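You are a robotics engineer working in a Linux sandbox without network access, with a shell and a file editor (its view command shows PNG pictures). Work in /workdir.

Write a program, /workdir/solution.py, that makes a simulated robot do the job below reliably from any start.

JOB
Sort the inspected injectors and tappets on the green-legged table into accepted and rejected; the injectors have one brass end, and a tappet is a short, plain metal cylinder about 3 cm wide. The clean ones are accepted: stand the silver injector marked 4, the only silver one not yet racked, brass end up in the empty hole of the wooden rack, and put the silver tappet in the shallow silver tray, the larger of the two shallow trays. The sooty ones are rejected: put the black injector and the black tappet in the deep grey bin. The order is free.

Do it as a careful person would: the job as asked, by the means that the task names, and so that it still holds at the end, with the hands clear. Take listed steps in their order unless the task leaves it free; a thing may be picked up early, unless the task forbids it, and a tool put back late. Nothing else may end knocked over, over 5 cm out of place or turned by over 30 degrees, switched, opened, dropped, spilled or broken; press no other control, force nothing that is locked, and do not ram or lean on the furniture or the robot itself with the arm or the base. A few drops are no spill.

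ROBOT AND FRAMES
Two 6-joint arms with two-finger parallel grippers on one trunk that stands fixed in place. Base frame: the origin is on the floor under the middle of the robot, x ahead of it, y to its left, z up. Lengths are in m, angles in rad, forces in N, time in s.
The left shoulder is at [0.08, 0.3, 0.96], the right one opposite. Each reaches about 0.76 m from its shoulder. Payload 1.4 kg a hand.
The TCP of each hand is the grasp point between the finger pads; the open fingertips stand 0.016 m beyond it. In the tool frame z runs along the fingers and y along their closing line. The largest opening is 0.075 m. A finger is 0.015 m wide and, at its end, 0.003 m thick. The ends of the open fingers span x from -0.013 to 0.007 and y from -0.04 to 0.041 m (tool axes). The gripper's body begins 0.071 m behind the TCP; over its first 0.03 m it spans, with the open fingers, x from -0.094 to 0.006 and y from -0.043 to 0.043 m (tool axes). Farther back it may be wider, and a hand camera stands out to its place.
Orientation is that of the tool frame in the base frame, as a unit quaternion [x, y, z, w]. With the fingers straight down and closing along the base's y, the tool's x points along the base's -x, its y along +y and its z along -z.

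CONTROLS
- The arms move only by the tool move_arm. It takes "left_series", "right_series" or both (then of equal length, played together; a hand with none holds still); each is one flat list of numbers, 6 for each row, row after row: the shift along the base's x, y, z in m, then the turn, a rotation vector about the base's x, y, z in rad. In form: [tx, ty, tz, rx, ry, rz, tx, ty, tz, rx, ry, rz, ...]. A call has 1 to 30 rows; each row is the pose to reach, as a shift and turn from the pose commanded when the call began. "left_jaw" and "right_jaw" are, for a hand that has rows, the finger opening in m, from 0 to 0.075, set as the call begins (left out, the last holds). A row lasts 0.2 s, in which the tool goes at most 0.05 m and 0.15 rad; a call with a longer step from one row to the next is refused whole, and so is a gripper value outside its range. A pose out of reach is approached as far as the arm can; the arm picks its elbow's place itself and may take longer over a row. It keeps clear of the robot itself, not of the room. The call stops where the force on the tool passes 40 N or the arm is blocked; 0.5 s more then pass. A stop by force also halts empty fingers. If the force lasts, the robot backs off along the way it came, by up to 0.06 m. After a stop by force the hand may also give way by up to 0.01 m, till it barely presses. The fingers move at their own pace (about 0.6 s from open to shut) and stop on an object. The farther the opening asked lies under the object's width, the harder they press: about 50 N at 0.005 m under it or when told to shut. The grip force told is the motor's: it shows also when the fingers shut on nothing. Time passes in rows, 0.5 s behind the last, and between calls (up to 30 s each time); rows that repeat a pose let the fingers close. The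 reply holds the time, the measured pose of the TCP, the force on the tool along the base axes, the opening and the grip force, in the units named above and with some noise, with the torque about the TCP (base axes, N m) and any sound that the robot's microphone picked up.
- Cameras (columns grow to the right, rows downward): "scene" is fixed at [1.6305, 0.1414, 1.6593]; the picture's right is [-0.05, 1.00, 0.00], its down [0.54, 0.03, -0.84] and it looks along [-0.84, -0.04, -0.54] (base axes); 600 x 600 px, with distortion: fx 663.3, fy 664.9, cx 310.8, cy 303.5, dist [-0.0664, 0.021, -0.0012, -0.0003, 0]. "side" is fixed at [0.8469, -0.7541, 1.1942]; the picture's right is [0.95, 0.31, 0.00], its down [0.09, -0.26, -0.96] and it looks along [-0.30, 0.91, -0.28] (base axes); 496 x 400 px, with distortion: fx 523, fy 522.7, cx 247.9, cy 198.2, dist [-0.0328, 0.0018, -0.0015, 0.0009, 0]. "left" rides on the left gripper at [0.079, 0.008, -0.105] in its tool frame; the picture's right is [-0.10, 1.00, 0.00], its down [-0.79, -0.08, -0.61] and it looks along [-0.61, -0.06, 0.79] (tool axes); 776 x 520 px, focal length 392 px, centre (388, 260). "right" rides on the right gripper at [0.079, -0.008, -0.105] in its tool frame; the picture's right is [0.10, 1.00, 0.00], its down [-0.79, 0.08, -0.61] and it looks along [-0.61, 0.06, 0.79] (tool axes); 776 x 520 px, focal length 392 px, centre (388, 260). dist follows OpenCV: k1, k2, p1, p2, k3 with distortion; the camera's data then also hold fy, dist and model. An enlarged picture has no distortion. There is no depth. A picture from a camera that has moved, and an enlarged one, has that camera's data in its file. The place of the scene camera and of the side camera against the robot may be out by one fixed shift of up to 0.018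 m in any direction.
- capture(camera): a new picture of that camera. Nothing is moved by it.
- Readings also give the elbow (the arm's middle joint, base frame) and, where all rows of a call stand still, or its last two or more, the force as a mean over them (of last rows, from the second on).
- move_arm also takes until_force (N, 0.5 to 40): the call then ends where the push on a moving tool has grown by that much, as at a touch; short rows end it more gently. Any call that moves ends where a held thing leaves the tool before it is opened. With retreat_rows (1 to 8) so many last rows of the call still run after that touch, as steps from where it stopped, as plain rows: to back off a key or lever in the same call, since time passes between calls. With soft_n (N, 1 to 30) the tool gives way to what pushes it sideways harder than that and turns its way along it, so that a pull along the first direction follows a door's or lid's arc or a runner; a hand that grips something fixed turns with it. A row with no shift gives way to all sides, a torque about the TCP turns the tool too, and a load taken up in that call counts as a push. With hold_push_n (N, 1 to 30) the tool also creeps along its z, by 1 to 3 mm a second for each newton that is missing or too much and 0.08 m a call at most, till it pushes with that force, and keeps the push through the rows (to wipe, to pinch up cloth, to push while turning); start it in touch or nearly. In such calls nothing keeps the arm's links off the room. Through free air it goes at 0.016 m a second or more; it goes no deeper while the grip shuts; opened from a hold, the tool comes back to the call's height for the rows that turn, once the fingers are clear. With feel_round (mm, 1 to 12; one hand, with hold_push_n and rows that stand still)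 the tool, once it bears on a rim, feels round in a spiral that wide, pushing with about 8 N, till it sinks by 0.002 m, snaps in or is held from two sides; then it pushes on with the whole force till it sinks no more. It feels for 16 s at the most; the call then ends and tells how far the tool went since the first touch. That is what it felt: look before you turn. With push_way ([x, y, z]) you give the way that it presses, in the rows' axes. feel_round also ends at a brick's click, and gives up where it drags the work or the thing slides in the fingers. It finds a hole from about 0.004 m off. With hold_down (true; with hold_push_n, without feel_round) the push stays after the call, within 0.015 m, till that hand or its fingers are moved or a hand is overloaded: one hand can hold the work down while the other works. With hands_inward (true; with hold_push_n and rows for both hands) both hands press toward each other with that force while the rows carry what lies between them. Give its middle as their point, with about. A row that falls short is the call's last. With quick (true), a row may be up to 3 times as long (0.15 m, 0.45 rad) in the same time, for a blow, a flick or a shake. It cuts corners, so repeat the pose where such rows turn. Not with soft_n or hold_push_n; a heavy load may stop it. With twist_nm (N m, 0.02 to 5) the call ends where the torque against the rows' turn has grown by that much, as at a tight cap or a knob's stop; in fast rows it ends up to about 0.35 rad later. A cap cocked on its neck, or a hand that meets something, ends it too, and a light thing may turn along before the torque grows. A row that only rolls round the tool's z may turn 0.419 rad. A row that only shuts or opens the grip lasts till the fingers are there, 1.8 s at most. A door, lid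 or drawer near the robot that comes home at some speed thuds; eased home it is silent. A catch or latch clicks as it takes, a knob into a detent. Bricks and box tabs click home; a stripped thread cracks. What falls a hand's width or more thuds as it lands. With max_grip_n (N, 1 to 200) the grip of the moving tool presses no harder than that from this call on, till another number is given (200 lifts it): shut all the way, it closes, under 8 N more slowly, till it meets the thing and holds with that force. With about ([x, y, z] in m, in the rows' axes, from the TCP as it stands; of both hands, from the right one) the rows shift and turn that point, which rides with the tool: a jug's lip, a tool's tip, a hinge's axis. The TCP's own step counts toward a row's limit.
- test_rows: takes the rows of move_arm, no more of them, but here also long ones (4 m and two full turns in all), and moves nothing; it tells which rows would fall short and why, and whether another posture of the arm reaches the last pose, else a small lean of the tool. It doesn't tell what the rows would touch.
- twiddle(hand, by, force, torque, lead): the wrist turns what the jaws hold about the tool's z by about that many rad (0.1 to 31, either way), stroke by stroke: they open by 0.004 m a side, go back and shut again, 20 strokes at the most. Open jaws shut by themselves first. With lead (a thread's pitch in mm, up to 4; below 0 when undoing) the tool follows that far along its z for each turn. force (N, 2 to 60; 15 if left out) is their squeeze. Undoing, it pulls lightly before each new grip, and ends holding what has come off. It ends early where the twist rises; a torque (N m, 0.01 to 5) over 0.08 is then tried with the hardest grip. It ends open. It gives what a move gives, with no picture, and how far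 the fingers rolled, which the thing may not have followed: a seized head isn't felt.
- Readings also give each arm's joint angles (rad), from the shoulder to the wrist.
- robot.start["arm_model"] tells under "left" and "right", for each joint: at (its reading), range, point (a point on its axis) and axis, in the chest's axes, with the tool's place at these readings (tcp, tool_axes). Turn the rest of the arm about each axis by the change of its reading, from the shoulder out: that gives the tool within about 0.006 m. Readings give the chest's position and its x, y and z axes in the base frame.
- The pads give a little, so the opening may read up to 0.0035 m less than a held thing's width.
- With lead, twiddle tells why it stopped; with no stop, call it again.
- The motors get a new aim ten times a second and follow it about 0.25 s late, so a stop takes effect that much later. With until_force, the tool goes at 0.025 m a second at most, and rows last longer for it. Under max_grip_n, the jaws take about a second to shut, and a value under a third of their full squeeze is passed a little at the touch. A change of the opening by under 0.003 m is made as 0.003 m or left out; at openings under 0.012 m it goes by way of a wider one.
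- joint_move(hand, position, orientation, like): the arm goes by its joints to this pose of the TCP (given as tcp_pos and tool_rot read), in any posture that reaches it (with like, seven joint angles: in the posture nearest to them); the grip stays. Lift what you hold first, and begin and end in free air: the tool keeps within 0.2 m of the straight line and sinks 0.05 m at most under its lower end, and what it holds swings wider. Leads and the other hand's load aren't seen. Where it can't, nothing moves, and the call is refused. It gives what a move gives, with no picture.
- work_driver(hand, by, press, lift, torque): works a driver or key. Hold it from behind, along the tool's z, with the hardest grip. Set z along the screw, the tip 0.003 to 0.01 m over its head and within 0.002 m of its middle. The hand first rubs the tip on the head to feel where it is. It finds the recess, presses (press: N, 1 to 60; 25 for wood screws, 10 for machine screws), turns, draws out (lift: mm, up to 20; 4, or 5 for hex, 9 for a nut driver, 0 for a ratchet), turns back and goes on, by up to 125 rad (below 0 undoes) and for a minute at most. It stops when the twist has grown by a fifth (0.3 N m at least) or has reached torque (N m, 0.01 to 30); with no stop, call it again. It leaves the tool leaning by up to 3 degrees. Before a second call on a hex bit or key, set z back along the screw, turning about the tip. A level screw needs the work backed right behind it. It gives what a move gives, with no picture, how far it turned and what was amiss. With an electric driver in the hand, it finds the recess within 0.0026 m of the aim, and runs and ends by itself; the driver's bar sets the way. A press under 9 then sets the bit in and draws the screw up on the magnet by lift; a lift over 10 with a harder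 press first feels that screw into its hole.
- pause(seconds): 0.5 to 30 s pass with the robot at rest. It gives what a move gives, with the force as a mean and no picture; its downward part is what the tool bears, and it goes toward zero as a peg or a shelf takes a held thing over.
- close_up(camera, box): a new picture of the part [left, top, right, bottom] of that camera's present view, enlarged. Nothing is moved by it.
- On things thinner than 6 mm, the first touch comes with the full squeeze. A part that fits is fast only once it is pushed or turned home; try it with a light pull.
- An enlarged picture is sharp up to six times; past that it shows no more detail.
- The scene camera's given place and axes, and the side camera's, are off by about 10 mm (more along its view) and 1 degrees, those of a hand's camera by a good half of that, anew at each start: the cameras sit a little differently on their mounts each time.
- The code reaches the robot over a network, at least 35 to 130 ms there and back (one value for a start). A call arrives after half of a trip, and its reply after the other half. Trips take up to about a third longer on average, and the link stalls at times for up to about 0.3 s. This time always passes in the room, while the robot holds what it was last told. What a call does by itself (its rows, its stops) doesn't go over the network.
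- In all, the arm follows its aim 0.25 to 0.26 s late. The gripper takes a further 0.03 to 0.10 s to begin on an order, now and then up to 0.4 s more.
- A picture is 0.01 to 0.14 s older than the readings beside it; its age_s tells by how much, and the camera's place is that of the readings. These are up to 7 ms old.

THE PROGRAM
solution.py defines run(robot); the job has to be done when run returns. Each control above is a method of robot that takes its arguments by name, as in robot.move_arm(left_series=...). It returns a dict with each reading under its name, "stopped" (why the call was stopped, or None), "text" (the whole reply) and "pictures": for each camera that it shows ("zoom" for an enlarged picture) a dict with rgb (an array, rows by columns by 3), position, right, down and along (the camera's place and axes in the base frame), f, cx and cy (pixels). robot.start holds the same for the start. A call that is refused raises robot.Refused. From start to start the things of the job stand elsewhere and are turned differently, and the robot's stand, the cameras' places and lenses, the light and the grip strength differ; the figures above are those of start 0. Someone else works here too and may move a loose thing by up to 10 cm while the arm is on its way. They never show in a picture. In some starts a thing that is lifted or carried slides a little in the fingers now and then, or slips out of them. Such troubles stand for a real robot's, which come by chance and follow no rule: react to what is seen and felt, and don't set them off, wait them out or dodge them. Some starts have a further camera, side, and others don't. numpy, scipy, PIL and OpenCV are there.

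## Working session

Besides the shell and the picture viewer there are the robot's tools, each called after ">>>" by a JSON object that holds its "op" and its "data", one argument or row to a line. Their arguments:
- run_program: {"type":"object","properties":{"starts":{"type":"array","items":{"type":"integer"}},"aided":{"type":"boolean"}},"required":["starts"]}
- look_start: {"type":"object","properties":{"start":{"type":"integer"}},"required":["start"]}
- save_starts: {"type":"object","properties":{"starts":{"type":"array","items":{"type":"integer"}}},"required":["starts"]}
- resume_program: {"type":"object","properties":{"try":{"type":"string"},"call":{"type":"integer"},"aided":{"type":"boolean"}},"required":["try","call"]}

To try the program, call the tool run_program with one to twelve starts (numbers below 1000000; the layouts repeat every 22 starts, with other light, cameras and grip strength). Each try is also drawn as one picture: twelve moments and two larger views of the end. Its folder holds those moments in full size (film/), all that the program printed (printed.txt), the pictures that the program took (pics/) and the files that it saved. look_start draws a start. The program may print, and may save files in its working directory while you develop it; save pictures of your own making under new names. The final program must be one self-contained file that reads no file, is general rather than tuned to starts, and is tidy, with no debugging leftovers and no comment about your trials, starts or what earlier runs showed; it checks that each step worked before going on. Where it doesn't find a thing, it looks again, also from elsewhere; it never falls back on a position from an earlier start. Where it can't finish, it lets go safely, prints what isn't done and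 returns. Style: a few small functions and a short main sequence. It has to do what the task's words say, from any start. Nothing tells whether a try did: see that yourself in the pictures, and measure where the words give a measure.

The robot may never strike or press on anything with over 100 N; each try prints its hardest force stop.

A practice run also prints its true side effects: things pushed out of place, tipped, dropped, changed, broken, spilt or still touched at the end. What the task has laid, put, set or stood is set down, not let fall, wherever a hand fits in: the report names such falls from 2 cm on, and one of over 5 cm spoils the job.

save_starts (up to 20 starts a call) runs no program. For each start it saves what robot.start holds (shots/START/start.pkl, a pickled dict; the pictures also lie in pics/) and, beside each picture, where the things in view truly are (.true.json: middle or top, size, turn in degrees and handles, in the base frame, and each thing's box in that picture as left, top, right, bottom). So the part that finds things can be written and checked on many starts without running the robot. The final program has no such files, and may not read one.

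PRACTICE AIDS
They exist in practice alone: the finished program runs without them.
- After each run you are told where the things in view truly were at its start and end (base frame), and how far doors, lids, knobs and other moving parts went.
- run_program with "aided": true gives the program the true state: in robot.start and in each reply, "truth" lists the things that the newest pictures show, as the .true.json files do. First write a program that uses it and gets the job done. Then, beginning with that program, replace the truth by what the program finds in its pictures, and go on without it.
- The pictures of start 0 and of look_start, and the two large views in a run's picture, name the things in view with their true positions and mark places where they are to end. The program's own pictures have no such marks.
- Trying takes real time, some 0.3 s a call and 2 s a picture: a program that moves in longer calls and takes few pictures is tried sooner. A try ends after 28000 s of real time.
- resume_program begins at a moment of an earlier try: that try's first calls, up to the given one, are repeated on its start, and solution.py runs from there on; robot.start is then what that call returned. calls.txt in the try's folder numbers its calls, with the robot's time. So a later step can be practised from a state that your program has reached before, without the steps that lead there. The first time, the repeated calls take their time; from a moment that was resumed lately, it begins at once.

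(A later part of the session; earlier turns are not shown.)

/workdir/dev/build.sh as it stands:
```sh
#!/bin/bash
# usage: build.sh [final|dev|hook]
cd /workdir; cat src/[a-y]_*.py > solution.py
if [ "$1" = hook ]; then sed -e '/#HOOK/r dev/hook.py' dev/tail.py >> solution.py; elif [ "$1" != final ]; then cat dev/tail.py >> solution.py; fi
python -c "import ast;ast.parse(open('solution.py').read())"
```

```bash
cd /workdir && cat src/f_plan.py src/g_job.py dev/tail.py
```

```text
# ---------------------------------------------------------------- planning

WIDE = {"silver injector": 0.062, "black injector": 0.048, "black tappet": 0.054, "silver tappet": 0.054}
LOOSE = 0.04
TOO_DEAR = 40


def lowest(frames, dots):
    return apply(frames, dots)[..., 2].min(-1)


def crowding(world, opening, ignore=None, margins=((0.004, 12), (0.009, 2), (0.016, 0.7))):
    """A function that rates tool poses by how near the hand and its load come to anything."""
    hand = hand_dots(opening)
    high = hand[:, 2] < -0.025
    reliefs = [world.relief(margin, [n for n in world.things() if n != ignore]) for margin, _ in margins]

    def rate(frames, load=hand[:0]):
        points = apply(frames, np.r_[hand, load])
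        sag = TABLE_Z - points[:, :len(hand), 2][:, high].min(1)
        return sum(weight * np.sqrt(np.maximum(np.maximum(relief(points).max(1), sag + margin), 0) / 0.004)
                   for relief, (margin, weight) in zip(reliefs, margins))
    return rate


def strain(hand, frames):
    room = hand.reach(frames)
    return 3 * np.maximum(0.8 - room, 0) ** 2 + 60 * np.maximum(0.05 - room, 0)


def optimise(rate, low, high):
    """The cost and pose of the cheapest of many random trials, narrowed down round by round."""
    random, low, high = np.random.default_rng(0), np.array(low), np.array(high)
    trials = random.uniform(low, high, (1500, len(low)))
    for scale in (0.1, 0.06, 0.035, 0.02, 0.01, 0):
        frames, cost = rate(*trials.T)
        best = trials[np.argsort(cost)[:15]]
        trials = np.r_[best, random.choice(best, 300) + scale * (high - low) * random.normal(size=(300, len(low)))]
        trials = trials.clip(low, high)
    return cost.min(), frames[cost.argmin()]


def askew(name, parts):
    """The cost of letting a part go in these orientations: how far it would tip."""
    tilt = np.arctan2(np.hypot(parts[:, 0, 2], parts[:, 1, 2]), parts[:, 2, 2])
    if name == "silver injector":
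        return (tilt / 0.035) ** 2
    if name == "black injector":
        return ((tilt - 1.5) / 0.3) ** 2
    return (np.min([tilt, np.pi - tilt, abs(tilt - np.pi / 2) + 0.25], 0) / 0.2) ** 2


def plan_place(world, hand, name, hold=None):
    """The cost and tool pose of the best way to put a part away; without a hold, for the best hold."""
    container, crowded = world[TARGETS[name]], crowding(world, LOOSE, name)
    solids, size = SHAPES[name], SHAPES[TARGETS[name]][0].corners.max(0)
    outward = np.degrees(np.arctan2(*hand.outward(container)[1::-1]))

    def in_rack(heading, pitch, roll):
        turns = tool_turn(outward + heading, pitch, roll)
        parts = turns @ (spun(1, pitch - 180) if hold is None else hold)
        middle = apply(parts, np.array([[0, 0, -0.03]]))[:, 0]
        frames = pose((container @ SEAT)[:3, 3] - 0.03 * UP - middle) @ turns
        return frames, askew(name, parts) + crowded(frames) + strain(hand, raised(frames, 0.045))

    def on_floor(x, y, extra, heading, pitch, roll):
        turns = tool_turn(outward + heading, pitch, roll)
        parts = np.broadcast_to(pose(-0.005 * UP), turns.shape) if hold is None else turns @ hold
        height = extra + np.maximum(-lowest(parts, corners(solids)) if hold is not None else 0.018,
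                                    0.001 - lowest(turns, corners(fingers(LOOSE))))
        frames = pose(apply(container, np.c_[x, y, x * 0 + 1] * size) + height[:, None] * UP) @ turns
        cost = ((height + parts[:, 2, 3] - 0.013) / 0.009) ** 2 + 0.5 * (x ** 2 + y ** 2) + strain(hand, frames)
        if hold is None:
            return frames, cost + crowded(frames, edge_dots([rod(20, -5, 5, "dark", sides=8)])) + (roll / 20) ** 2
        return frames, cost + askew(name, parts) + crowded(frames, apply(hold, edge_dots(solids)[::2]))

    if TARGETS[name] == "rack":
        return optimise(in_rack, (-45, 45, -4), (45, 80, 4))
    return optimise(on_floor, (-0.75, -0.75, 0, -45, 20, -60), (0.75, 0.75, 0.025, 45, 70, 60))


def plan_pick(world, hand, name):
    """The cost and tool pose of the best grip across the part's axis, counting how it can then be put away."""
    part, crowded = world[name], crowding(world, WIDE[name], name)
    place_cost, place = plan_place(world, hand, name)
    ground = lowest(part, corners(SHAPES[name]))

    def grips(spin, slant):
        frames = part @ spun(2, spin) @ spun(1, slant)
        closing = frames[:, :3, 1]
        away = unit(UP - closing * closing[:, 2:])
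        lift = np.maximum(ground + 0.002 - lowest(frames, corners(fingers(WIDE[name]))), 0) / np.maximum(away[:, 2], 0.1)
        frames = pose(away * lift[:, None]) @ frames
        cost = (np.maximum(lift - 0.006, 0) / 0.003) ** 2 + (closing[:, 2] / 0.2) ** 2 + strain(hand, frames)
        cost += askew(name, place @ np.linalg.inv(frames) @ part) + np.cross(hand.outward(frames), frames[:, :3, 2])[:, 2] ** 2
        return frames, cost + np.max([crowded(backed(frames, d)) for d in (0, 0.025, 0.05)], 0)

    if place_cost > TOO_DEAR:
        return place_cost, None
    cost, frame = optimise(grips, (0, 0), (360, 360))
    return cost + place_cost, frame


def plan_look(world, hand, name):
    """A tool pose other than the present one, with room around it, that gives a free view of the thing."""
    crowded = crowding(world, hand.opening, margins=((0.025, 20),))
    middle = apply(world[name], corners(SHAPES[name])).mean(0) + 0.008 * UP
    outward = np.degrees(np.arctan2(*hand.outward(world[name])[1::-1]))
    relief = world.relief(0.008, [n for n in world.things() if n != name])

    def lookouts(heading, pitch, roll, across, distance):
        turns = tool_turn(outward + heading, pitch, roll)
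        sight = ((turns @ hand.mount)[:, :3, :3] @ unit(np.c_[across, 0 * across - 0.33, 0 * across + 1])[..., None])[..., 0]
        frames = pose(middle - distance[:, None] * sight - (turns @ hand.mount)[:, :3, 3]) @ turns
        hidden = relief(middle - np.arange(0.015, 0.2, 0.005)[:, None, None] * sight).max(0)
        cost = 300 * np.maximum(hidden, 0) + 2 * sight[:, 2] + (roll / 90) ** 2 + across ** 2 + 5 * distance
        cost += np.maximum(1 - np.linalg.norm(step_between(hand.frame @ hand.mount, frames @ hand.mount)[:, :3], axis=1) / 0.06, 0)
        return frames, cost + strain(hand, frames) + crowded(frames, hand.load())

    return optimise(lookouts, (-40, 10, -100, -0.65, 0.2), (40, 70, 100, 0.65, 0.35))[1]


# ---------------------------------------------------------------- steps

LOOKOUTS = [  # x, y to the hand's own side, z, heading toward that side, pitch
    (0.46, 0.16, 1.11, -8, 35), (0.40, 0.21, 1.09, 0, 23), (0.46, 0.36, 1.09, 5, 32), (0.38, 0.11, 1.06, -10, 15)]


def lookout(hand, k=0):
    x, y, z, heading, pitch = LOOKOUTS[k]
    return pose((x, hand.sign * y, z)) @ tool_turn(hand.sign * heading, pitch)


def travel(world, hand, goal):
    """Go to the goal, or as near above it as there is ample room, passing over whatever is in the way."""
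    crowded, load = crowding(world, hand.opening, margins=((0.022, 1),)), hand.load()

    def free(frames):
        return crowded(frames, load).max() == 0 and lowest(frames, np.r_[load, [0.016 * UP]]).min() > TABLE_Z + 0.02

    def lifted(frame, height=0):
        frames = hand.leaned(raised(frame, max(height - frame[2, 3], 0) + np.arange(0, 0.2, 0.01)))
        return next((f for f in frames if free(f[None])), frames[-1])

    for height in np.arange(TABLE_Z, 1.13, 0.015):
        ends = lifted(hand.frame, height), lifted(goal, height)
        if free(hand.path(*ends)):
            break
    for frame in (*ends, lifted(goal)):
        if not hand.settle(frame, 0.01, 0.008, 3) and apart(hand.frame, frame) > 0.025:
            raise Setback(f"the {hand.side} arm does not get to its place")


def survey(world, names):
    """Look over the table from one place after another until the named things are all found."""
    for k in range(len(LOOKOUTS)):
        for hand in world.hands * 2:
            if world.missing.isdisjoint(names):
                return
            travel(world, hand, lookout(hand, k))
            world.look(hand)
        world.tumbled |= world.missing & set(TARGETS)


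def choose(world, names):
    """The part to do next, with the hand and the grip: the first that is easy, else the easiest."""
    plans = [(TOO_DEAR, None, None, None)]
    for name in names:
        if world.missing.isdisjoint([name, TARGETS[name]]) and plans[0][0] > 8:
            plans += [(*plan_pick(world, hand, name), hand, name) for hand in world.hands]
            plans.sort(key=lambda plan: plan[0])
    _, grip, hand, name = plans[0]
    if hand is None:
        raise Setback("not found, or out of both hands' reach: " + ", ".join(names))
    return hand, name, grip


def pick(world, hand, name, grip):
    """Close in on the part, looking at each stage, then grip and lift it."""
    planned = world[name]
    hand.grip(WIDE[name])
    travel(world, hand, raised(backed(grip, 0.1), 0.02))
    for distance, across, height in ((0.055, 0.005, 0.005), (0.022, 0.003, 0.004), (0, 0.002, 0.003), (0, 0.002, 0.003)):
        world.look(hand, doubted=name if distance > 0.05 else None)
        if name in world.missing or apart(world[name], planned) > 0.02:
            raise Setback(f"the {name} is not where it was")
        hand.settle(backed(carried(grip, planned, world[name]), distance), across, height)
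    hand.grip(0)
    if not 0.021 < hand.opening < 0.034:
        hand.grip(WIDE[name])
        world.tumbled.add(name)
        raise Setback(f"the fingers did not close on the {name}")
    hold = np.linalg.inv(hand.frame) @ world[name]
    hand.held = name
    hand.hold = pose(hold[:3, 3] * [1, 0, 1], swing(hold[:3, 2], unit(hold[:3, 2] * [1, 0, 1])) @ hold[:3, :3])
    hand.settle(raised(hand.frame, 0.03), 0.01, 0.012, 2)
    world.look(hand)


def lower_into_hole(hand, sighted):
    """First the nozzle goes in, which has ample play; then the body, which has little."""
    for height, across in ((0.058, 0.003), (0.033, 0.0015), (0.027, 0.001)):
        hand.settle(sighted(height), across)
    seat = sighted(0)
    hand.settle(raised(seat, 0.025), 0.001)
    hand.settle(raised(seat, 0.008), 0.003, 0.005, 2)
    if hand.frame[2, 3] - seat[2, 3] > 0.015:
        hand.send(np.zeros((2, 6)), hold_push_n=5, feel_round=5, push_way=[0, 0, -1])
    if not hand.settle(raised(hand.frame, seat[2, 3] - hand.frame[2, 3]), 0.006, 0.003, 4):
        if hand.frame[2, 3] - seat[2, 3] > 0.008:
            raise Setback("the injector does not go into the hole")


def put(world, hand):
    """Bring the held part to its container, looking at each stage, set it down and see that it is there."""
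    name, target, hold = hand.held, TARGETS[hand.held], hand.hold
    survey(world, [target])
    cost, planned = plan_place(world, hand, name, hold)
    within = np.linalg.inv(world[target]) @ planned

    def sighted(height):
        world.look(hand)
        goal = world[target] @ within
        if target in world.missing or apart(goal, planned) > 0.02:
            raise Setback(f"the {target} is not where it was")
        if apart(hand.hold, hold) > 0.006:
            raise Setback(f"the {name} has slid in the fingers")
        return raised(carried(goal, goal @ hand.hold, goal @ hold), height)

    travel(world, hand, raised(planned, 0.08))
    if target == "rack":
        lower_into_hole(hand, sighted)
    else:
        hand.settle(sighted(0.04), 0.003, 0.006)
        hand.settle(sighted(0), 0.003, 0.003)
    resting = hand.frame @ hand.hold
    world.lose(hand)
    world.belief.put(name, resting, spread(4, 8))
    hand.grip(LOOSE)
    hand.settle(raised(hand.frame, 0.05), 0.01, 0.012, 2)
    for _ in range(3):
        if name in world.missing:
            travel(world, hand, plan_look(world, hand, name))
            world.look(hand)


def fetch(world, names):
    """Find the parts and pick one up, with the other hand out of the way. Returns the hand that has it."""
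    survey(world, [*CONTAINERS, *names])
    hand, name, grip = choose(world, names)
    for other in world.hands:
        if other is not hand:
            travel(world, other, lookout(other))
    pick(world, hand, name, grip)
    return hand


def run(robot):
    world = World(robot)
    for hand in world.hands:
        hand.go(raised(hand.frame, 0.1))
    for _ in range(14):
        todo = [name for name in TARGETS if name not in world.stowed]
        if not todo:
            break
        try:
            put(world, next((hand for hand in world.hands if hand.held), None) or fetch(world, todo))
        except Setback as setback:
            print(setback)
            for hand in world.hands:
                if not hand.held and hand.opening < 0.02:
                    hand.grip(LOOSE)
    for hand in world.hands:
        travel(world, hand, lookout(hand))
    for name in TARGETS:
        print(f"{name}: {'in the' if name in world.stowed else 'NOT DONE, not seen in the'} {TARGETS[name]}")


# ======== DEV LOGGING ========
import pickle, time, traceback
LOG = []
def _wrap(owner, name, after=None):
    f = owner[name] if isinstance(owner, dict) else getattr(owner, name)
    def g(*a, **k):
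        t = time.process_time()
        if after is None: LOG.append(('call', name, [x if isinstance(x, str) else getattr(x, 'side', None) for x in a]))
        r = f(*a, **k)
        if after: after(r, time.process_time() - t, *a, **k)
        return r
    if isinstance(owner, dict): owner[name] = g
    else: setattr(owner, name, g)
class Proxy:
    def __init__(s, robot):
        s.robot, s.start, s.Refused, s.n, s.pics = robot, robot.start, robot.Refused, 0, 0
        LOG.append(('start', {**{k: v for k, v in robot.start.items() if k != 'pictures'}, 'pics': {c: {**{a: b for a, b in p.items() if a != 'rgb'}, 'png': cv2.imencode('.png', p['rgb'])[1]} for c, p in robot.start.get('pictures', {}).items() if c in ('left', 'right')}}))
    def __getattr__(s, name):
        def call(**k):
            r = getattr(s.robot, name)(**k); s.n += 1
            d = {a: b for a, b in r.items() if a != 'pictures'}
            d['pictures'] = {c: {**{a: b for a, b in p.items() if a != 'rgb'}, 'png': cv2.imencode('.png', p['rgb'])[1]} for c, p in r.get('pictures', {}).items()}
            LOG.append(('robot', s.n, name, k, d))
            return r
        return call
def _looked(r, t, w, hand, *a, **k):
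    LOG.append(('look', hand.side, dict(poses=w.belief.poses, cov=w.belief.cov, missing=set(w.missing), stowed=set(w.stowed), v=2, held=hand.held, hold=hand.hold, mount=hand.mount, opening=hand.opening, reading=hand.reading, t=t)))
def _fitted(r, t, b, view, names, *a, **k):
    LOG.append(('fit', view.side, r[1], b.poses[view.side]))
_wrap(World, 'look', _looked); _wrap(Belief, 'fit', _fitted)
for _n in ('plan_pick', 'plan_place'):
    _wrap(globals(), _n, lambda r, t, w, h, name, *a, _n=_n: LOG.append(('plan', _n, h.side, name, r, t)))
_wrap(Hand, 'go', lambda r, t, h, goal, *a: LOG.append(('go', h.side, goal, h.frame)))
for _n in ('pick', 'put', 'survey', 'travel'): _wrap(globals(), _n)
_print = print
def print(*a): LOG.append(('print', ' '.join(map(str, a)))); _print(*a)
_run = run
#HOOK
def run(robot):
    try: _run(Proxy(robot))
    except Exception: print(traceback.format_exc()[-900:])
    finally: pickle.dump(LOG, open('log.pkl', 'wb'))
```

```bash
cd /workdir && dev/build.sh dev && wc -l solution.py && cat dev/show.py && cat dev/hook.py
```

```text
1041 solution.py
from lib import *
def load(d): return pickle.load(open((glob.glob(f'/workdir/runs/{d}/log.pkl')+glob.glob(f'/workdir/runs/{d}*/log.pkl'))[0] if '/' not in d else d,'rb'))
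AB={'rack':'ra','bin':'bi','tray':'tr','silver injector':'SI','black injector':'BI','silver tappet':'ST','black tappet':'BT','fingers':'f'}
def f3(v,k=1000): return '('+' '.join('%.1f'%x for x in np.array(v)*k)+')'
def i3(v,k=1000): return '('+' '.join('%.0f'%x for x in np.array(v)*k)+')'
def ypr(F):
    z=F[:3,2]; h=np.degrees(np.arctan2(z[1],z[0])); p=np.degrees(np.arccos(-z[2])); R=np.linalg.inv(tool_turn(h,p))@F
    return '%d,%d,%d'%(h,p,np.degrees(np.arctan2(R[1,0],R[0,0])))
def looks(LOG):
    out=[];fits=[]
    for e in LOG:
        if e[0]=='robot' and e[2]=='capture': cap=e; fits=[]
        if e[0]=='fit': fits.append(e)
        if e[0]=='look':
            p=dict(cap[4]['pictures'][e[1]]); p['rgb']=cv2.imdecode(p['png'],1); out.append(dict(n=cap[1],side=e[1],pic=p,fits=fits,truth=cap[4].get('truth'),**e[2]))
    return out
def view_of(l):
    v=View(l['side'],l['pic'],l['mount'],[(fingers(l['opening']),pose())]); v.stand(l['poses'][l['side']]); return v
def overlay(l,scale=1):
    v=view_of(l); tool=l['poses'][l['side']]
    B=[(SHAPES[n],l['poses'][n]) for n in SHAPES if n in l['poses'] and n!=l['held']]
    if l['held']: B.append((SHAPES[l['held']],tool@l['hold']))
    im=draw(v,l['pic']['rgb'],B,scale); near,v.near=v.near,[]; draw(v,None,near,scale,(0,255,0),im)
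    cv2.putText(im,str(l['n']),(5,20),0,.7,(0,255,255),2); return im
def line(n,e,fits):
    l=e[2]; tool=l['poses'][e[1]]; main=[f for f in fits if len(f[2])>1][:1]
    s=' '.join('%s%d/%d'%(AB[k],v[0]*100,v[1]) for f in main for k,v in f[2].items() if v[1]>5)
    d=step_between(main[0][3],tool) if main else np.zeros(6)
    h=' hold%s a%.1f m%s/%d'%(f3(l['hold'][:3,3]),np.degrees(np.arctan2(l['hold'][0,2],l['hold'][2,2])),','.join('%d'%(f[2][l['held']][0]*100) for f in fits[:3]),fits[0][2][l['held']][1]) if l['held'] else ''
    print(n,e[1][0],i3(tool[:3,3]),'d%s %.1f'%(i3(d[:3]),np.degrees(np.linalg.norm(d[3:]))),s+h,'MISS '+','.join(AB[k] for k in l['missing']) if l['missing'] else '')
if __name__=='__main__':
  LOG=load(sys.argv[1]); mode=sys.argv[2] if len(sys.argv)>2 else 's'
  if mode=='p':
    L={l['n']:l for l in looks(LOG)}; ns=[int(x) for x in sys.argv[5:]]
    cv2.imwrite('/workdir/out/m.png',mont([overlay(L[n]) for n in ns],int(sys.argv[3]),int(sys.argv[4]))); sys.exit()
  lo,hi=(int(sys.argv[3]),int(sys.argv[4])) if len(sys.argv)>3 else (0,9999)
  n=0;fits=[];gos=[]
  for e in LOG:
    if e[0]=='robot':
        n=e[1]; r=e[4]
        if e[2]=='capture': fits=[]; cap=r
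        if e[2]=='move_arm':
            side='left' if 'left_series' in e[3] else 'right'; last=r
            if lo<=n<=hi and (side+'_jaw' in e[3] or r['stopped']): print(n,'  jaw',e[3].get(side+'_jaw'),'->',r[side+'_gripper_width'],r[side+'_finger_force'],r['stopped'] or '')
            for k in r:
                if lo<=n<=hi and ('reach' in k or 'sound' in k or 'hear' in k): print(n,'  !!',k[:90],str(r[k])[:80])
    if e[0]=='fit': fits.append(e)
    if not lo<=n<=hi: continue
    if e[0]=='call' and e[1] in('pick','put','survey'): print(n,'==',e[1],[x for x in e[2] if x])
    if e[0]=='print': print(n,'PRINT',e[1])
    if e[0]=='plan' and mode!='q' and e[4][1] is not None and e[4][0]<30: print(n,'  ',e[1],e[2][0],AB[e[3]],'%.1f'%e[4][0],i3(e[4][1][:3,3]),ypr(e[4][1]))
    if e[0]=='go' and mode=='v': print(n,'   go',i3(e[2][:3,3]),ypr(e[2]),'err',f3(step_between(e[2],e[3])[:3]),'F',i3(last[e[1]+'_force'],1),'w%.1f'%(last[e[1]+'_gripper_width']*1000))
    if e[0]=='look' and mode!='q': line(n,e,fits)
_grip = Hand.grip
def _grip2(h, opening):
    if opening == LOOSE or opening == 0:
        for cam in ('side', 'scene'):
            p = h.robot.start['pictures'].get(cam)
            if p is None: continue
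            d = backed(h.frame, 0.06)[:3, 3] - p['position']; z = d @ p['along']
            u, v, r = p['cx'] + p['f'] * (d @ p['right']) / z, p['cy'] + p['f'] * (d @ p['down']) / z, 0.13 * p['f'] / z
            H, W = p['rgb'].shape[:2]
            try: h.robot.close_up(camera=cam, box=[int(max(0, u - r)), int(max(0, v - r)), int(min(W, u + r)), int(min(H, v + r))]); break
            except Exception as e: pass
    _grip(h, opening)
Hand.grip = _grip2
```

>>> {"op": "run_program", "data": {
  "starts": [17,19,24,25,27,29,30,31]
}}

```text
start 17: the program ran to its end; ended at 289 s after 148 calls; force stops 0; side effects: none; picture: runs/010_start17/film.png
truly, at the start (base frame, m): diesel injector middle [0.597, -0.084, 0.902], turned 98.0 degrees; injector rack fourth hole top [0.69, -0.067, 0.855], turned -90.0 degrees; bucket tappet middle [0.591, 0.048, 0.862], turned -8.0 degrees; tappet tray middle [0.625, 0.335, 0.861], turned -136.0 degrees; sooty injector middle [0.545, -0.068, 0.864], turned 83.0 degrees; parts bin middle [0.715, -0.2, 0.885], turned -180.0 degrees; sooty tappet middle [0.536, -0.388, 0.862], turned 2.0 degrees; diesel injector middle [0.69, 0.077, 0.908], turned 180.0 degrees; diesel injector middle [0.69, 0.029, 0.908], turned -180.0 degrees; diesel injector middle [0.69, -0.019, 0.908], turned -180.0 degrees; injector rack middle [0.69, 0.005, 0.875], turned -90.0 degrees
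truly, at the end (base frame, m): diesel injector middle [0.689, -0.068, 0.908], turned 107.0 degrees; injector rack fourth hole top [0.69, -0.067, 0.855], turned -90.0 degrees; bucket tappet middle [0.628, 0.336, 0.865], turned 20.0 degrees; tappet tray middle [0.625, 0.335, 0.861], turned -136.0 degrees; sooty injector middle [0.713, -0.225, 0.867], turned -6.0 degrees; parts bin middle [0.715, -0.2, 0.885], turned 180.0 degrees; sooty tappet middle [0.727, -0.167, 0.865], turned 16.0 degrees; diesel injector middle [0.69, 0.077, 0.908], turned 180.0 degrees; diesel injector middle [0.69, 0.029, 0.908], turned 180.0 degrees; diesel injector middle [0.69, -0.019, 0.908], turned 180.0 degrees; injector rack middle [0.69, 0.005, 0.875], turned -90.0 degrees; m-ten bolt middle [0.83, 0.12, 0.868], turned -90.0 degrees
the black tappet is not where it was
the black tappet is not where it was
silver injector: in the rack
black injector: in the bin
black tappet: in the bin
silver tappet: in the tray

start 19: the program ran to its end; ended at 353 s after 163 calls; force stops 0; side effects: none; picture: runs/010_start19/film.png
truly, at the start (base frame, m): diesel injector middle [0.642, -0.096, 0.902], turned 47.0 degrees; injector rack fourth hole top [0.74, -0.067, 0.855], turned -90.0 degrees; bucket tappet middle [0.659, 0.257, 0.862], turned 147.0 degrees; tappet tray middle [0.77, 0.23, 0.861], turned -90.0 degrees; sooty injector middle [0.592, -0.245, 0.864], turned -169.0 degrees; parts bin middle [0.765, -0.2, 0.885], turned -180.0 degrees; sooty tappet middle [0.627, -0.348, 0.862], turned 155.0 degrees; diesel injector middle [0.74, 0.077, 0.908], turned 180.0 degrees; diesel injector middle [0.74, 0.029, 0.908], turned -180.0 degrees; diesel injector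 middle [0.74, -0.019, 0.908], turned -180.0 degrees
truly, at the end (base frame, m): diesel injector middle [0.738, -0.068, 0.908], turned 43.0 degrees; injector rack fourth hole top [0.74, -0.068, 0.855], turned -90.0 degrees; bucket tappet middle [0.726, 0.232, 0.865], turned 146.0 degrees; tappet tray middle [0.77, 0.23, 0.861], turned -90.0 degrees; sooty injector middle [0.782, -0.196, 0.866], turned -168.0 degrees; parts bin middle [0.759, -0.203, 0.885], turned -178.0 degrees; sooty tappet middle [0.795, -0.23, 0.869], turned -84.0 degrees; diesel injector middle [0.74, 0.076, 0.908], turned 180.0 degrees; diesel injector middle [0.74, -0.02, 0.908], turned 180.0 degrees; diesel injector middle [0.74, 0.028, 0.908], turned 180.0 degrees; injector rack middle [0.74, 0.004, 0.875], turned -90.0 degrees
the black injector is not where it was
the black tappet has slid in the fingers
silver injector: in the rack
black injector: in the bin
black tappet: in the bin
silver tappet: in the tray

start 24: the program ran to its end; ended at 258 s after 144 calls; force stops 0; side effects: none; picture: runs/010_start24/film.png
truly, at the start (base frame, m): diesel injector middle [0.59, -0.035, 0.902], turned -163.0 degrees; injector rack fourth hole top [0.69, -0.017, 0.855], turned -90.0 degrees; bucket tappet middle [0.583, 0.128, 0.862], turned -11.0 degrees; tappet tray middle [0.66, 0.367, 0.861], turned -151.0 degrees; sooty injector middle [0.544, -0.268, 0.864], turned 8.0 degrees; parts bin middle [0.715, -0.15, 0.885], turned -180.0 degrees; sooty tappet middle [0.597, -0.339, 0.862], turned 86.0 degrees; diesel injector middle [0.69, 0.127, 0.908], turned 180.0 degrees; diesel injector middle [0.69, 0.079, 0.908], turned -180.0 degrees; injector rack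 middle [0.69, 0.055, 0.875], turned -90.0 degrees; diesel injector middle [0.69, 0.031, 0.908], turned -180.0 degrees
truly, at the end (base frame, m): diesel injector middle [0.691, -0.018, 0.909], turned -174.0 degrees; injector rack fourth hole top [0.69, -0.017, 0.855], turned -90.0 degrees; bucket tappet middle [0.668, 0.368, 0.865], turned 9.0 degrees; tappet tray middle [0.66, 0.367, 0.861], turned -151.0 degrees; sooty injector middle [0.7, -0.15, 0.867], turned 7.0 degrees; parts bin middle [0.714, -0.15, 0.885], turned -180.0 degrees; sooty tappet middle [0.721, -0.196, 0.865], turned 85.0 degrees; diesel injector middle [0.69, 0.127, 0.908], turned 180.0 degrees; diesel injector middle [0.69, 0.079, 0.908], turned 180.0 degrees; diesel injector middle [0.69, 0.031, 0.908], turned 180.0 degrees; injector rack middle [0.69, 0.055, 0.875], turned -90.0 degrees; m-ten bolt middle [0.83, 0.17, 0.868], turned -90.0 degrees; m-ten bolt middle [0.83, 0.125, 0.868], turned -90.0 degrees
the black tappet is not where it was
silver injector: in the rack
black injector: in the bin
black tappet: in the bin
silver tappet: in the tray

start 25: the program ran to its end; ended at 279 s after 136 calls; force stops 0; side effects: none; picture: runs/010_start25/film.png
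truly, at the start (base frame, m): diesel injector middle [0.529, -0.038, 0.902], turned -41.0 degrees; injector rack fourth hole top [0.69, -0.017, 0.855], turned -90.0 degrees; bucket tappet middle [0.573, 0.27, 0.862], turned -140.0 degrees; tappet tray middle [0.72, 0.28, 0.861], turned -90.0 degrees; sooty injector middle [0.531, -0.142, 0.864], turned -126.0 degrees; parts bin middle [0.689, -0.19, 0.885], turned 172.0 degrees; sooty tappet middle [0.522, -0.342, 0.862], turned -114.0 degrees; diesel injector middle [0.69, 0.127, 0.908], turned 180.0 degrees; diesel injector middle [0.69, 0.079, 0.908], turned -180.0 degrees; injector rack middle [0.69, 0.055, 0.875], turned -90.0 degrees; diesel injector middle [0.69, 0.031, 0.908], turned -180.0 degrees
truly, at the end (base frame, m): diesel injector middle [0.69, -0.015, 0.908], turned -50.0 degrees; injector rack fourth hole top [0.69, -0.017, 0.855], turned -90.0 degrees; bucket tappet middle [0.699, 0.283, 0.865], turned -140.0 degrees; tappet tray middle [0.72, 0.28, 0.861], turned -90.0 degrees; sooty injector middle [0.685, -0.21, 0.867], turned 176.0 degrees; parts bin middle [0.689, -0.19, 0.885], turned 172.0 degrees; sooty tappet middle [0.685, -0.155, 0.865], turned -110.0 degrees; diesel injector middle [0.69, 0.127, 0.908], turned 180.0 degrees; diesel injector middle [0.69, 0.079, 0.908], turned 180.0 degrees; diesel injector middle [0.69, 0.031, 0.908], turned 180.0 degrees; injector rack middle [0.69, 0.055, 0.875], turned -90.0 degrees
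silver injector: in the rack
black injector: in the bin
black tappet: in the bin
silver tappet: in the tray

start 27: the program ran to its end; ended at 1400 s after 432 calls; force stops 0; side effects: none; picture: runs/010_start27/film.png
truly, at the start (base frame, m): diesel injector middle [0.562, -0.137, 0.902], turned 62.0 degrees; injector rack fourth hole top [0.69, -0.067, 0.855], turned -90.0 degrees; bucket tappet middle [0.58, 0.115, 0.862], turned 15.0 degrees; tappet tray middle [0.681, 0.332, 0.861], turned -65.0 degrees; sooty injector middle [0.524, -0.211, 0.864], turned 174.0 degrees; parts bin middle [0.715, -0.2, 0.885], turned -180.0 degrees; sooty tappet middle [0.627, -0.394, 0.862], turned -108.0 degrees; diesel injector middle [0.69, 0.077, 0.908], turned 180.0 degrees; diesel injector middle [0.69, 0.029, 0.908], turned -180.0 degrees; diesel injector middle [0.69, -0.019, 0.908], turned -180.0 degrees; injector rack middle [0.69, 0.005, 0.875], turned -90.0 degrees
truly, at the end (base frame, m): diesel injector middle [0.689, -0.068, 0.908], turned 72.0 degrees; injector rack fourth hole top [0.69, -0.067, 0.855], turned -90.0 degrees; bucket tappet middle [0.667, 0.338, 0.865], turned 41.0 degrees; tappet tray middle [0.681, 0.332, 0.861], turned -66.0 degrees; sooty injector middle [0.725, -0.215, 0.866], turned -176.0 degrees; parts bin middle [0.715, -0.2, 0.885], turned -180.0 degrees; sooty tappet middle [0.726, -0.147, 0.865], turned -102.0 degrees; diesel injector middle [0.69, 0.077, 0.908], turned 180.0 degrees; diesel injector middle [0.69, 0.029, 0.908], turned 180.0 degrees; diesel injector middle [0.69, -0.019, 0.908], turned 180.0 degrees; injector rack middle [0.69, 0.005, 0.875], turned -90.0 degrees
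not found, or out of both hands' reach: black injector
not found, or out of both hands' reach: black injector
not found, or out of both hands' reach: black injector
not found, or out of both hands' reach: black injector
not found, or out of both hands' reach: black injector
not found, or out of both hands' reach: black injector
not found, or out of both hands' reach: black injector
not found, or out of both hands' reach: black injector
not found, or out of both hands' reach: black injector
not found, or out of both hands' reach: black injector
silver injector: in the rack
black injector: NOT DONE, not seen in the bin
black tappet: in the bin
silver tappet: in the tray

start 29: the program ran to its end; ended at 298 s after 148 calls; force stops 0; side effects: none; picture: runs/010_start29/film.png
truly, at the start (base frame, m): diesel injector middle [0.504, -0.067, 0.902], turned 67.0 degrees; injector rack fourth hole top [0.69, -0.017, 0.855], turned -90.0 degrees; bucket tappet middle [0.508, 0.268, 0.862], turned 15.0 degrees; tappet tray middle [0.693, 0.324, 0.861], turned -97.0 degrees; sooty injector middle [0.518, -0.17, 0.864], turned -52.0 degrees; parts bin middle [0.715, -0.15, 0.885], turned -180.0 degrees; sooty tappet middle [0.576, -0.263, 0.862], turned -158.0 degrees; diesel injector middle [0.69, 0.127, 0.908], turned 180.0 degrees; diesel injector middle [0.69, 0.079, 0.908], turned -180.0 degrees; injector rack middle [0.69, 0.055, 0.875], turned -90.0 degrees; diesel injector middle [0.69, 0.031, 0.908], turned -180.0 degrees
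truly, at the end (base frame, m): diesel injector middle [0.689, -0.018, 0.908], turned 48.0 degrees; injector rack fourth hole top [0.69, -0.017, 0.855], turned -90.0 degrees; bucket tappet middle [0.694, 0.323, 0.865], turned 29.0 degrees; tappet tray middle [0.693, 0.324, 0.861], turned -97.0 degrees; sooty injector middle [0.705, -0.158, 0.867], turned 5.0 degrees; parts bin middle [0.715, -0.15, 0.885], turned -180.0 degrees; sooty tappet middle [0.728, -0.102, 0.865], turned -142.0 degrees; diesel injector middle [0.69, 0.127, 0.908], turned 180.0 degrees; diesel injector middle [0.69, 0.079, 0.908], turned 180.0 degrees; diesel injector middle [0.69, 0.031, 0.908], turned 180.0 degrees; injector rack middle [0.69, 0.055, 0.875], turned -90.0 degrees; m-ten bolt middle [0.83, 0.17, 0.868], turned -90.0 degrees
silver injector: in the rack
black injector: in the bin
black tappet: in the bin
silver tappet: in the tray

start 30: the program ran to its end; ended at 270 s after 145 calls; force stops 0; side effects: none; picture: runs/010_start30/film.png
truly, at the start (base frame, m): diesel injector middle [0.575, -0.03, 0.902], turned 12.0 degrees; injector rack fourth hole top [0.69, -0.017, 0.855], turned -90.0 degrees; bucket tappet middle [0.555, 0.28, 0.862], turned -32.0 degrees; tappet tray middle [0.72, 0.28, 0.861], turned -90.0 degrees; sooty injector middle [0.517, -0.101, 0.864], turned 91.0 degrees; parts bin middle [0.715, -0.15, 0.885], turned -180.0 degrees; sooty tappet middle [0.494, -0.358, 0.862], turned 1.0 degrees; diesel injector middle [0.69, 0.127, 0.908], turned 180.0 degrees; diesel injector middle [0.69, 0.079, 0.908], turned -180.0 degrees; injector rack middle [0.69, 0.055, 0.875], turned -90.0 degrees; diesel injector middle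 [0.69, 0.031, 0.908], turned -180.0 degrees
truly, at the end (base frame, m): diesel injector middle [0.688, -0.018, 0.909], turned 11.0 degrees; injector rack fourth hole top [0.69, -0.017, 0.855], turned -90.0 degrees; bucket tappet middle [0.71, 0.278, 0.865], turned -34.0 degrees; tappet tray middle [0.72, 0.28, 0.861], turned -90.0 degrees; sooty injector middle [0.714, -0.17, 0.867], turned 11.0 degrees; parts bin middle [0.715, -0.15, 0.885], turned -180.0 degrees; sooty tappet middle [0.716, -0.117, 0.865], turned 11.0 degrees; diesel injector middle [0.69, 0.127, 0.908], turned 180.0 degrees; diesel injector middle [0.69, 0.079, 0.908], turned 180.0 degrees; diesel injector middle [0.69, 0.031, 0.908], turned 180.0 degrees; injector rack middle [0.69, 0.055, 0.875], turned -90.0 degrees; m-ten bolt middle [0.83, 0.17, 0.868], turned -90.0 degrees; m-ten bolt middle [0.83, 0.125, 0.868], turned -90.0 degrees
silver injector: in the rack
black injector: in the bin
black tappet: in the bin
silver tappet: in the tray

start 31: the program ran to its end; ended at 279 s after 145 calls; force stops 0; side effects: none; picture: runs/010_start31/film.png
truly, at the start (base frame, m): diesel injector middle [0.598, -0.022, 0.902], turned 136.0 degrees; injector rack fourth hole top [0.69, -0.017, 0.855], turned -90.0 degrees; bucket tappet middle [0.559, 0.256, 0.862], turned -120.0 degrees; tappet tray middle [0.72, 0.28, 0.861], turned -90.0 degrees; sooty injector middle [0.528, -0.142, 0.864], turned -37.0 degrees; parts bin middle [0.715, -0.15, 0.885], turned -180.0 degrees; sooty tappet middle [0.507, -0.338, 0.862], turned -71.0 degrees; diesel injector middle [0.69, 0.127, 0.908], turned 180.0 degrees; diesel injector middle [0.69, 0.079, 0.908], turned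 -180.0 degrees; injector rack middle [0.69, 0.055, 0.875], turned -90.0 degrees; diesel injector middle [0.69, 0.031, 0.908], turned -180.0 degrees
truly, at the end (base frame, m): diesel injector middle [0.689, -0.017, 0.908], turned 134.0 degrees; injector rack fourth hole top [0.69, -0.017, 0.855], turned -90.0 degrees; bucket tappet middle [0.7, 0.284, 0.865], turned -127.0 degrees; tappet tray middle [0.72, 0.28, 0.861], turned -90.0 degrees; sooty injector middle [0.705, -0.167, 0.866], turned 3.0 degrees; parts bin middle [0.715, -0.15, 0.885], turned -180.0 degrees; sooty tappet middle [0.743, -0.113, 0.868], turned -99.0 degrees; diesel injector middle [0.69, 0.127, 0.908], turned 180.0 degrees; diesel injector middle [0.69, 0.079, 0.908], turned 180.0 degrees; diesel injector middle [0.69, 0.031, 0.908], turned 180.0 degrees; injector rack middle [0.69, 0.055, 0.875], turned -90.0 degrees
the black tappet has slid in the fingers
silver injector: in the rack
black injector: in the bin
black tappet: in the bin
silver tappet: in the tray
```

```bash
cd /workdir; cd dev && python show.py 010_start27 s 40 110 | cut -c1-200
```

```text
40 r (718 -65 951) d(1 -1 -0) 0.4 ra49/937 bi60/418 hold(2.0 0.1 -6.5) a-116.7 m44,45,51/223 
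44   jaw 0.04 -> 0.0395 0.1 
52 r (674 -83 995) d(-1 1 2) 0.3 ra47/469 bi56/372 tr48/154 SI36/134 ST62/143 
52 == survey []
52    plan_place r BI 3.3 (738 -228 884) 3,54,2
52    plan_pick r BI 3.5 (523 -210 868) -1,46,0
52 == pick ['right', 'black injector']
53   jaw 0.048 -> 0.0484 0.0 
57 r (447 -212 956) d(-1 -2 1) 0.3 ra49/502 bi52/452 tr60/81 SI48/68 BI31/122 BT56/78 
59 r (487 -206 901) d(1 1 -0) 0.2 ra55/585 bi56/354 SI30/51 BI56/119 BT57/86 
61 r (512 -206 881) d(-0 0 0) 0.1 ra57/513 bi55/282 SI33/52 BI51/131 BT51/96 
63 r (528 -208 867) d(-0 -0 0) 0.1 ra62/412 bi47/261 SI14/29 BI55/120 BT44/106 
64   jaw 0.0 -> 0.0301 58.4 
66 r (523 -209 888) d(0 0 -1) 0.2 ra55/546 bi56/336 SI36/68 BT62/102 hold(1.6 0.4 2.7) a140.5 m26,39,61/120 
66 == put ['right']
66 == survey []
66    plan_place r BI 5.8 (730 -229 885) 5,51,3
69 r (732 -225 956) d(2 2 -2) 0.4 bi71/862 hold(1.6 0.4 2.7) a140.5 m57,62,61/134 
71 r (730 -227 922) d(0 1 0) 0.3 bi78/789 hold(1.6 0.4 2.7) a140.5 m56,58,59/84 
76   jaw 0.04 -> 0.04 0.1 
80 r (712 -232 956) d(2 -4 0) 0.6 bi48/936 BI26/208 MISS BI
82 r (708 -252 981) d(-1 1 2) 0.3 ra52/26 bi63/628 tr27/39 SI36/21 BI12/194 ST18/22 MISS BI
84 r (719 -231 969) d(-0 -1 -0) 0.3 bi53/745 SI5/8 BI26/217 MISS BI
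84 == survey []
87 r (457 -160 1111) d(-3 -2 1) 0.2 ra56/439 bi59/513 tr76/367 SI25/61 BI7/48 ST55/130 BT81/80 MISS BI
88 l (467 158 1107) d(-0 -0 -0) 0.0 ra59/496 bi56/521 tr69/451 SI33/62 BI13/49 ST53/143 MISS BI
89 r (457 -160 1111) d(-0 -0 0) 0.0 ra57/435 bi60/512 tr77/370 SI24/61 BI12/49 ST52/128 BT74/79 MISS BI
90 l (467 158 1107) d(-0 -0 -0) 0.0 ra61/498 bi56/521 tr68/450 SI33/62 BI12/50 ST60/141 MISS BI
92 r (397 -209 1096) d(0 1 0) 0.2 ra55/392 bi55/343 tr71/283 SI24/32 BI13/37 ST55/112 BT68/66 MISS BI
94 l (399 210 1088) d(0 0 1) 0.6 ra57/318 bi58/467 tr77/424 SI31/59 BI13/39 ST52/111 MISS BI
95 r (397 -210 1096) d(-0 0 0) 0.0 ra55/392 bi55/343 tr71/285 SI17/30 BI14/36 ST55/112 BT72/66 MISS BI
96 l (399 210 1089) d(0 -0 0) 0.0 ra58/318 bi58/468 tr77/423 SI27/59 BI11/40 ST48/110 MISS BI
98 r (459 -359 1093) d(1 0 0) 0.2 ra53/329 bi65/604 SI45/69 BI9/42 BT76/73 MISS BI
100 l (465 360 1085) d(2 1 -1) 0.5 ra55/472 bi57/53 tr64/592 ST66/164 MISS BI
101 r (460 -359 1093) d(0 0 0) 0.0 ra54/336 bi65/604 SI44/70 BI16/42 BT79/73 MISS BI
102 l (465 360 1085) d(0 0 0) 0.0 ra54/472 bi61/52 tr66/591 ST63/164 MISS BI
104 r (380 -111 1065) d(-1 0 0) 0.3 ra49/274 bi54/338 tr76/402 SI29/56 BI14/33 ST60/95 BT78/81 MISS BI
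106 l (377 111 1055) d(-3 -1 1) 0.2 ra59/433 bi47/174 tr81/366 SI34/48 ST65/108 BT78/53 MISS BI
107 r (380 -111 1065) d(-0 0 -0) 0.0 ra50/274 bi53/333 tr77/400 SI32/56 BI8/33 ST59/96 BT73/80 MISS BI
108 l (377 111 1055) d(-0 -0 0) 0.0 ra60/432 bi49/178 tr80/367 SI34/47 ST66/107 BT79/55 MISS BI
108    plan_place r BT 5.3 (741 -155 888) 15,57,8
108    plan_pick r BT 6.5 (648 -395 867) -2,47,0
109 == pick ['right', 'black tappet']
110   jaw 0.054 -> 0.054 0.1 
```

```bash
cd /workdir/dev && python show.py 010_start19 v 50 135 | cut -c1-170
```

```text
50    go (588 256 956) 0,47,0 err (0.2 -1.3 2.4) F (-0 -1 1) w53.9
51 l (587 253 955) d(-2 -2 -3) 0.5 ra65/569 bi42/13 tr77/637 SI20/8 ST56/196 
52    go (621 255 905) 0,47,0 err (1.3 0.4 0.9) F (-5 -1 1) w53.9
53 l (623 255 904) d(0 0 -2) 0.2 ra63/414 bi30/22 tr73/722 ST57/217 
54    go (646 254 883) 0,47,0 err (0.7 0.5 0.7) F (-8 0 0) w53.9
55 l (647 254 883) d(0 -0 -1) 0.2 ra63/191 tr80/752 ST62/246 
56    go (662 254 867) 0,47,0 err (2.4 0.8 2.7) F (-9 1 -0) w53.9
57    go (662 254 867) 0,47,0 err (1.7 -1.4 2.4) F (6 -1 2) w53.9
58    go (662 254 867) 0,47,0 err (0.5 1.5 0.8) F (-4 1 2) w53.9
59 l (663 257 868) d(1 2 -0) 0.1 ra80/62 tr64/561 ST55/296 
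60    go (662 254 867) 0,47,0 err (0.0 -0.6 -0.4) F (1 -0 2) w53.9
61   jaw 0.0 -> 0.0299 55.2 
62    go (663 253 897) 0,47,0 err (-1.3 -0.9 -6.3) F (-3 1 -4) w29.9
63 l (662 253 890) d(0 1 -1) 0.2 ra63/202 tr80/847 hold(3.3 0.1 2.7) a-131.8 m51,64,58/266 
63 == put ['left']
63 == survey []
63    plan_place l ST 2.2 (733 226 875) -1,52,-1
64    go (662 253 920) 0,46,0 err (0.2 0.1 1.8) F (1 0 -3) w29.9
65   !! left hand out of reach, approached as far as the arm can row 8 (row 8: the arm is stretched; short by 0.009 m and 0.017 rad)
65    go (733 226 955) -1,55,-1 err (-7.8 5.0 3.6) F (1 -1 -1) w29.6
66 l (725 230 959) d(0 -1 1) 0.2 ra40/101 tr78/429 hold(3.3 0.1 2.7) a-131.8 m64,59,59/262 
67   !! left hand out of reach, approached as far as the arm can row 5 (row 5: the arm is stretched; short by 0.004 m and 0.017 rad)
67    go (733 226 915) -1,52,-1 err (-3.2 0.2 0.7) F (-4 0 -0) w29.6
68   !! left hand out of reach, approached as far as the arm can row 2 (row 2: the arm is stretched; short by 0.003 m and 0.0 rad)
68    go (733 226 915) -1,52,-1 err (-4.3 0.9 -3.9) F (-2 0 0) w29.6
69   !! left hand out of reach, approached as far as the arm can row 2 (row 2: the arm is stretched; short by 0.01 m and 0.017 rad)
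69    go (733 226 915) -1,52,-1 err (-4.5 0.6 -3.5) F (-5 -0 0) w29.6
70   !! left hand out of reach, approached as far as the arm can row 2 (row 2: the arm is stretched; short by 0.005 m and 0.0 rad)
70    go (733 226 915) -1,52,-1 err (0.3 -1.0 8.1) F (-3 -0 1) w29.6
71    go (733 226 915) -1,52,-1 err (-4.7 0.6 -7.1) F (0 -0 1) w29.6
72 l (730 225 909) d(2 -1 2) 0.8 ra29/100 tr66/1394 hold(3.3 0.1 2.7) a-131.8 m67,65,52/262 
73    go (732 226 875) -1,52,-1 err (-0.9 1.5 -0.6) F (-1 1 0) w29.6
74   jaw 0.04 -> 0.0394 0.2 
75    go (731 228 924) -1,52,0 err (-0.6 0.4 -8.4) F (10 -1 -2) w39.4
76    go (730 228 926) 0,53,0 err (0.7 0.0 3.3) F (10 -1 -0) w39.4
77    go (689 237 962) -13,46,46 err (-0.8 -1.2 2.5) F (1 0 -0) w39.4
78 l (689 239 964) d(0 3 0) 0.5 ra57/192 bi55/11 tr59/725 ST60/235 
78 == survey []
78    plan_place r BI 7.6 (760 -241 894) 2,59,2
78    plan_pick r BI 8.1 (566 -254 868) 12,47,1
78    plan_place r BT 9.8 (763 -197 898) 4,61,2
78    plan_pick r BT 11.4 (617 -355 867) -13,47,0
79    go (460 160 1110) -8,35,0 err (-0.2 -2.9 11.1) F (-1 2 -3) w39.4
80    go (460 160 1110) -8,35,0 err (-1.8 -0.8 -0.5) F (5 -2 4) w39.4
80 == pick ['right', 'black injector']
81   jaw 0.048 -> 0.0484 0.1 
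82    go (495 -270 956) 12,47,1 err (-1.2 0.5 -1.6) F (0 0 3) w48.4
83 r (497 -268 954) d(3 1 -1) 0.3 ra49/418 bi56/611 tr73/238 SI34/54 BI31/136 ST52/51 BT23/121 
84    go (526 -262 905) 12,47,1 err (-1.5 0.3 -3.2) F (-8 -2 0) w48.4
85 r (526 -264 903) d(1 -2 1) 0.1 ra55/451 bi42/341 tr72/177 SI19/15 BI3/128 ST65/33 BT17/133 MISS BT,BI
85 PRINT the black injector is not where it was
85 == survey []
86    go (526 -264 913) 12,46,0 err (3.3 0.1 3.8) F (0 0 -3) w48.4
87    go (460 -160 1110) 8,35,0 err (5.2 3.1 2.7) F (-5 -3 -6) w48.4
88 r (462 -157 1113) d(-3 -0 1) 0.5 ra52/439 bi48/512 tr69/381 SI37/59 BI1/22 ST32/77 BT14/19 MISS BI
89 l (458 156 1110) d(0 -3 0) 1.0 ra62/455 bi49/487 tr68/459 SI44/57 BI7/48 ST56/89 MISS BI
90 r (461 -157 1114) d(-0 0 0) 0.0 ra54/442 bi48/512 tr70/378 SI38/59 BI1/23 ST35/83 BT79/30 MISS BI
91 l (458 156 1110) d(-0 0 -0) 0.0 ra63/456 bi49/490 tr68/460 SI38/57 BI3/50 ST57/90 MISS BI
92    go (400 -210 1090) 0,23,0 err (1.3 0.3 -2.9) F (3 1 1) w48.4
93 r (402 -209 1087) d(0 1 -0) 0.3 ra53/324 bi53/362 tr74/353 BI2/90 ST42/72 BT71/71 
93    plan_place r BI 7.2 (763 -236 893) 3,59,1
93    plan_pick r BI 11.9 (576 -318 872) 9,37,-14
93    plan_place r BT 7.2 (763 -236 893) 3,59,1
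93    plan_pick r BT 10.5 (621 -350 868) -51,44,0
93 == pick ['right', 'black tappet']
94   jaw 0.054 -> 0.0545 0.0 
95    go (578 -295 959) -51,44,0 err (-0.3 0.5 -0.8) F (-5 -1 -1) w54.5
96 r (575 -292 959) d(-2 2 1) 0.5 bi57/799 BI56/215 BT64/84 
97    go (596 -320 907) -51,44,0 err (-1.1 -0.3 -0.9) F (-1 -0 2) w54.5
98 r (595 -320 907) d(-1 1 1) 0.5 bi62/668 BI52/295 BT85/77 
99    go (611 -339 883) -51,44,0 err (1.2 0.8 -2.7) F (-3 0 -0) w54.5
100 r (612 -338 880) d(0 -0 -0) 0.1 bi52/326 BI61/382 BT61/78 
101    go (621 -351 868) -51,44,0 err (2.3 0.7 -0.3) F (-8 0 -1) w54.5
102    go (621 -351 868) -51,44,0 err (5.1 -0.1 0.9) F (6 -0 1) w54.5
103    go (621 -351 868) -51,44,0 err (4.5 -0.1 1.1) F (8 2 -0) w54.5
104    go (621 -351 868) -51,44,0 err (0.6 -0.4 0.2) F (-6 -0 -1) w54.2
105 r (621 -351 867) d(0 1 -1) 0.1 bi57/247 BI52/464 BT59/57 
106   jaw 0.0 -> 0.0299 55.3 
107    go (620 -351 898) -51,44,0 err (-6.2 0.6 -10.8) F (-4 1 -3) w29.9
108 r (614 -351 886) d(-0 -1 -0) 0.1 bi53/301 BI51/425 hold(3.8 -0.0 3.5) a-135.2 m53,50,59/171 
108 == put ['right']
108 == survey []
108    plan_place r BT 9.1 (759 -236 894) 3,59,2
109    go (614 -351 970) -53,43,-2 err (0.4 -1.7 1.3) F (-10 -1 -4) w29.9
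110    go (759 -236 974) 3,64,2 err (0.6 1.2 -7.6) F (-9 -0 -2) w29.9
111 r (759 -240 963) d(0 -5 -4) 0.6 bi68/853 hold(5.5 -0.1 0.6) a-131.4 m42,47,60/171 
111 PRINT the black tappet has slid in the fingers
111 == put ['right']
111 == survey []
111    plan_place r BT 8.1 (761 -245 893) 0,59,1
112    go (761 -245 973) 0,64,1 err (1.0 0.5 -6.2) F (-9 -1 -2) w29.9
113 r (761 -245 966) d(-1 -0 -1) 0.1 bi66/631 hold(5.5 -0.1 0.6) a-131.4 m59,60,62/197 
114    go (761 -245 933) 0,59,1 err (1.1 -0.9 -6.2) F (-14 -1 -2) w29.9
115    go (761 -245 933) 0,59,1 err (-1.2 -0.4 -13.0) F (7 1 0) w29.9
116    go (761 -245 933) 0,59,1 err (-1.6 1.3 -16.2) F (3 -0 -0) w29.9
117    go (761 -245 933) 0,59,1 err (0.2 -1.6 -11.1) F (-16 -2 -4) w29.9
118    go (761 -245 933) 0,59,1 err (-0.5 1.9 -9.9) F (2 0 -0) w29.9
119 r (760 -241 924) d(-1 2 1) 1.1 bi73/170 hold(5.5 -0.1 0.6) a-131.4 m0,0,0/0 
120    go (762 -245 893) 0,59,1 err (-0.0 -1.1 -6.0) F (3 1 2) w29.9
121    go (762 -245 893) 0,59,1 err (0.5 0.2 -5.7) F (7 2 -0) w29.9
122    go (762 -245 893) 0,59,1 err (0.2 -0.0 -5.6) F (10 1 -2) w29.9
123    go (762 -245 893) 0,59,1 err (-3.9 1.1 -7.1) F (6 0 -3) w29.6
124    go (762 -245 893) 0,59,1 err (1.5 -0.1 7.5) F (-4 0 -2) w29.6
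125   jaw 0.04 -> 0.0397 0.0 
126    go (764 -245 953) 1,60,1 err (2.3 0.5 2.1) F (10 2 0) w39.7
127    go (764 -245 953) 1,60,1 err (-0.7 -1.0 0.0) F (-10 -1 -2) w39.7
128    go (712 -256 983) 8,53,-53 err (-0.7 3.6 -8.0) F (6 1 -1) w39.7
129 r (715 -253 978) d(4 -1 3) 1.2 ra59/11 bi56/891 SI15/15 BT17/160 
129 == survey []
129    plan_place r BI 8.5 (762 -187 895) 9,60,4
129    plan_pick r BI 9.1 (577 -320 868) 20,46,0
129 == pick ['right', 'black injector']
130   jaw 0.048 -> 0.0476 0.0 
131    go (508 -345 956) 20,46,0 err (2.1 1.4 7.6) F (6 -2 1) w47.6
132 r (504 -341 966) d(-7 3 3) 1.3 ra45/340 bi48/602 tr63/240 SI50/51 BI52/141 ST61/49 
133    go (540 -334 905) 20,46,0 err (-0.1 0.3 2.9) F (-4 0 -1) w47.6
134 r (541 -337 909) d(2 -3 1) 0.3 ra47/359 bi50/461 tr60/200 SI31/28 BI53/133 ST54/35 
135    go (562 -326 883) 19,46,0 err (-1.2 0.4 0.2) F (-5 -0 -0) w47.6
```

```bash
cd /workdir/dev && python show.py 010_start27 p 2 776 69 71 80 82 84 87
```

```text
(no output)
```

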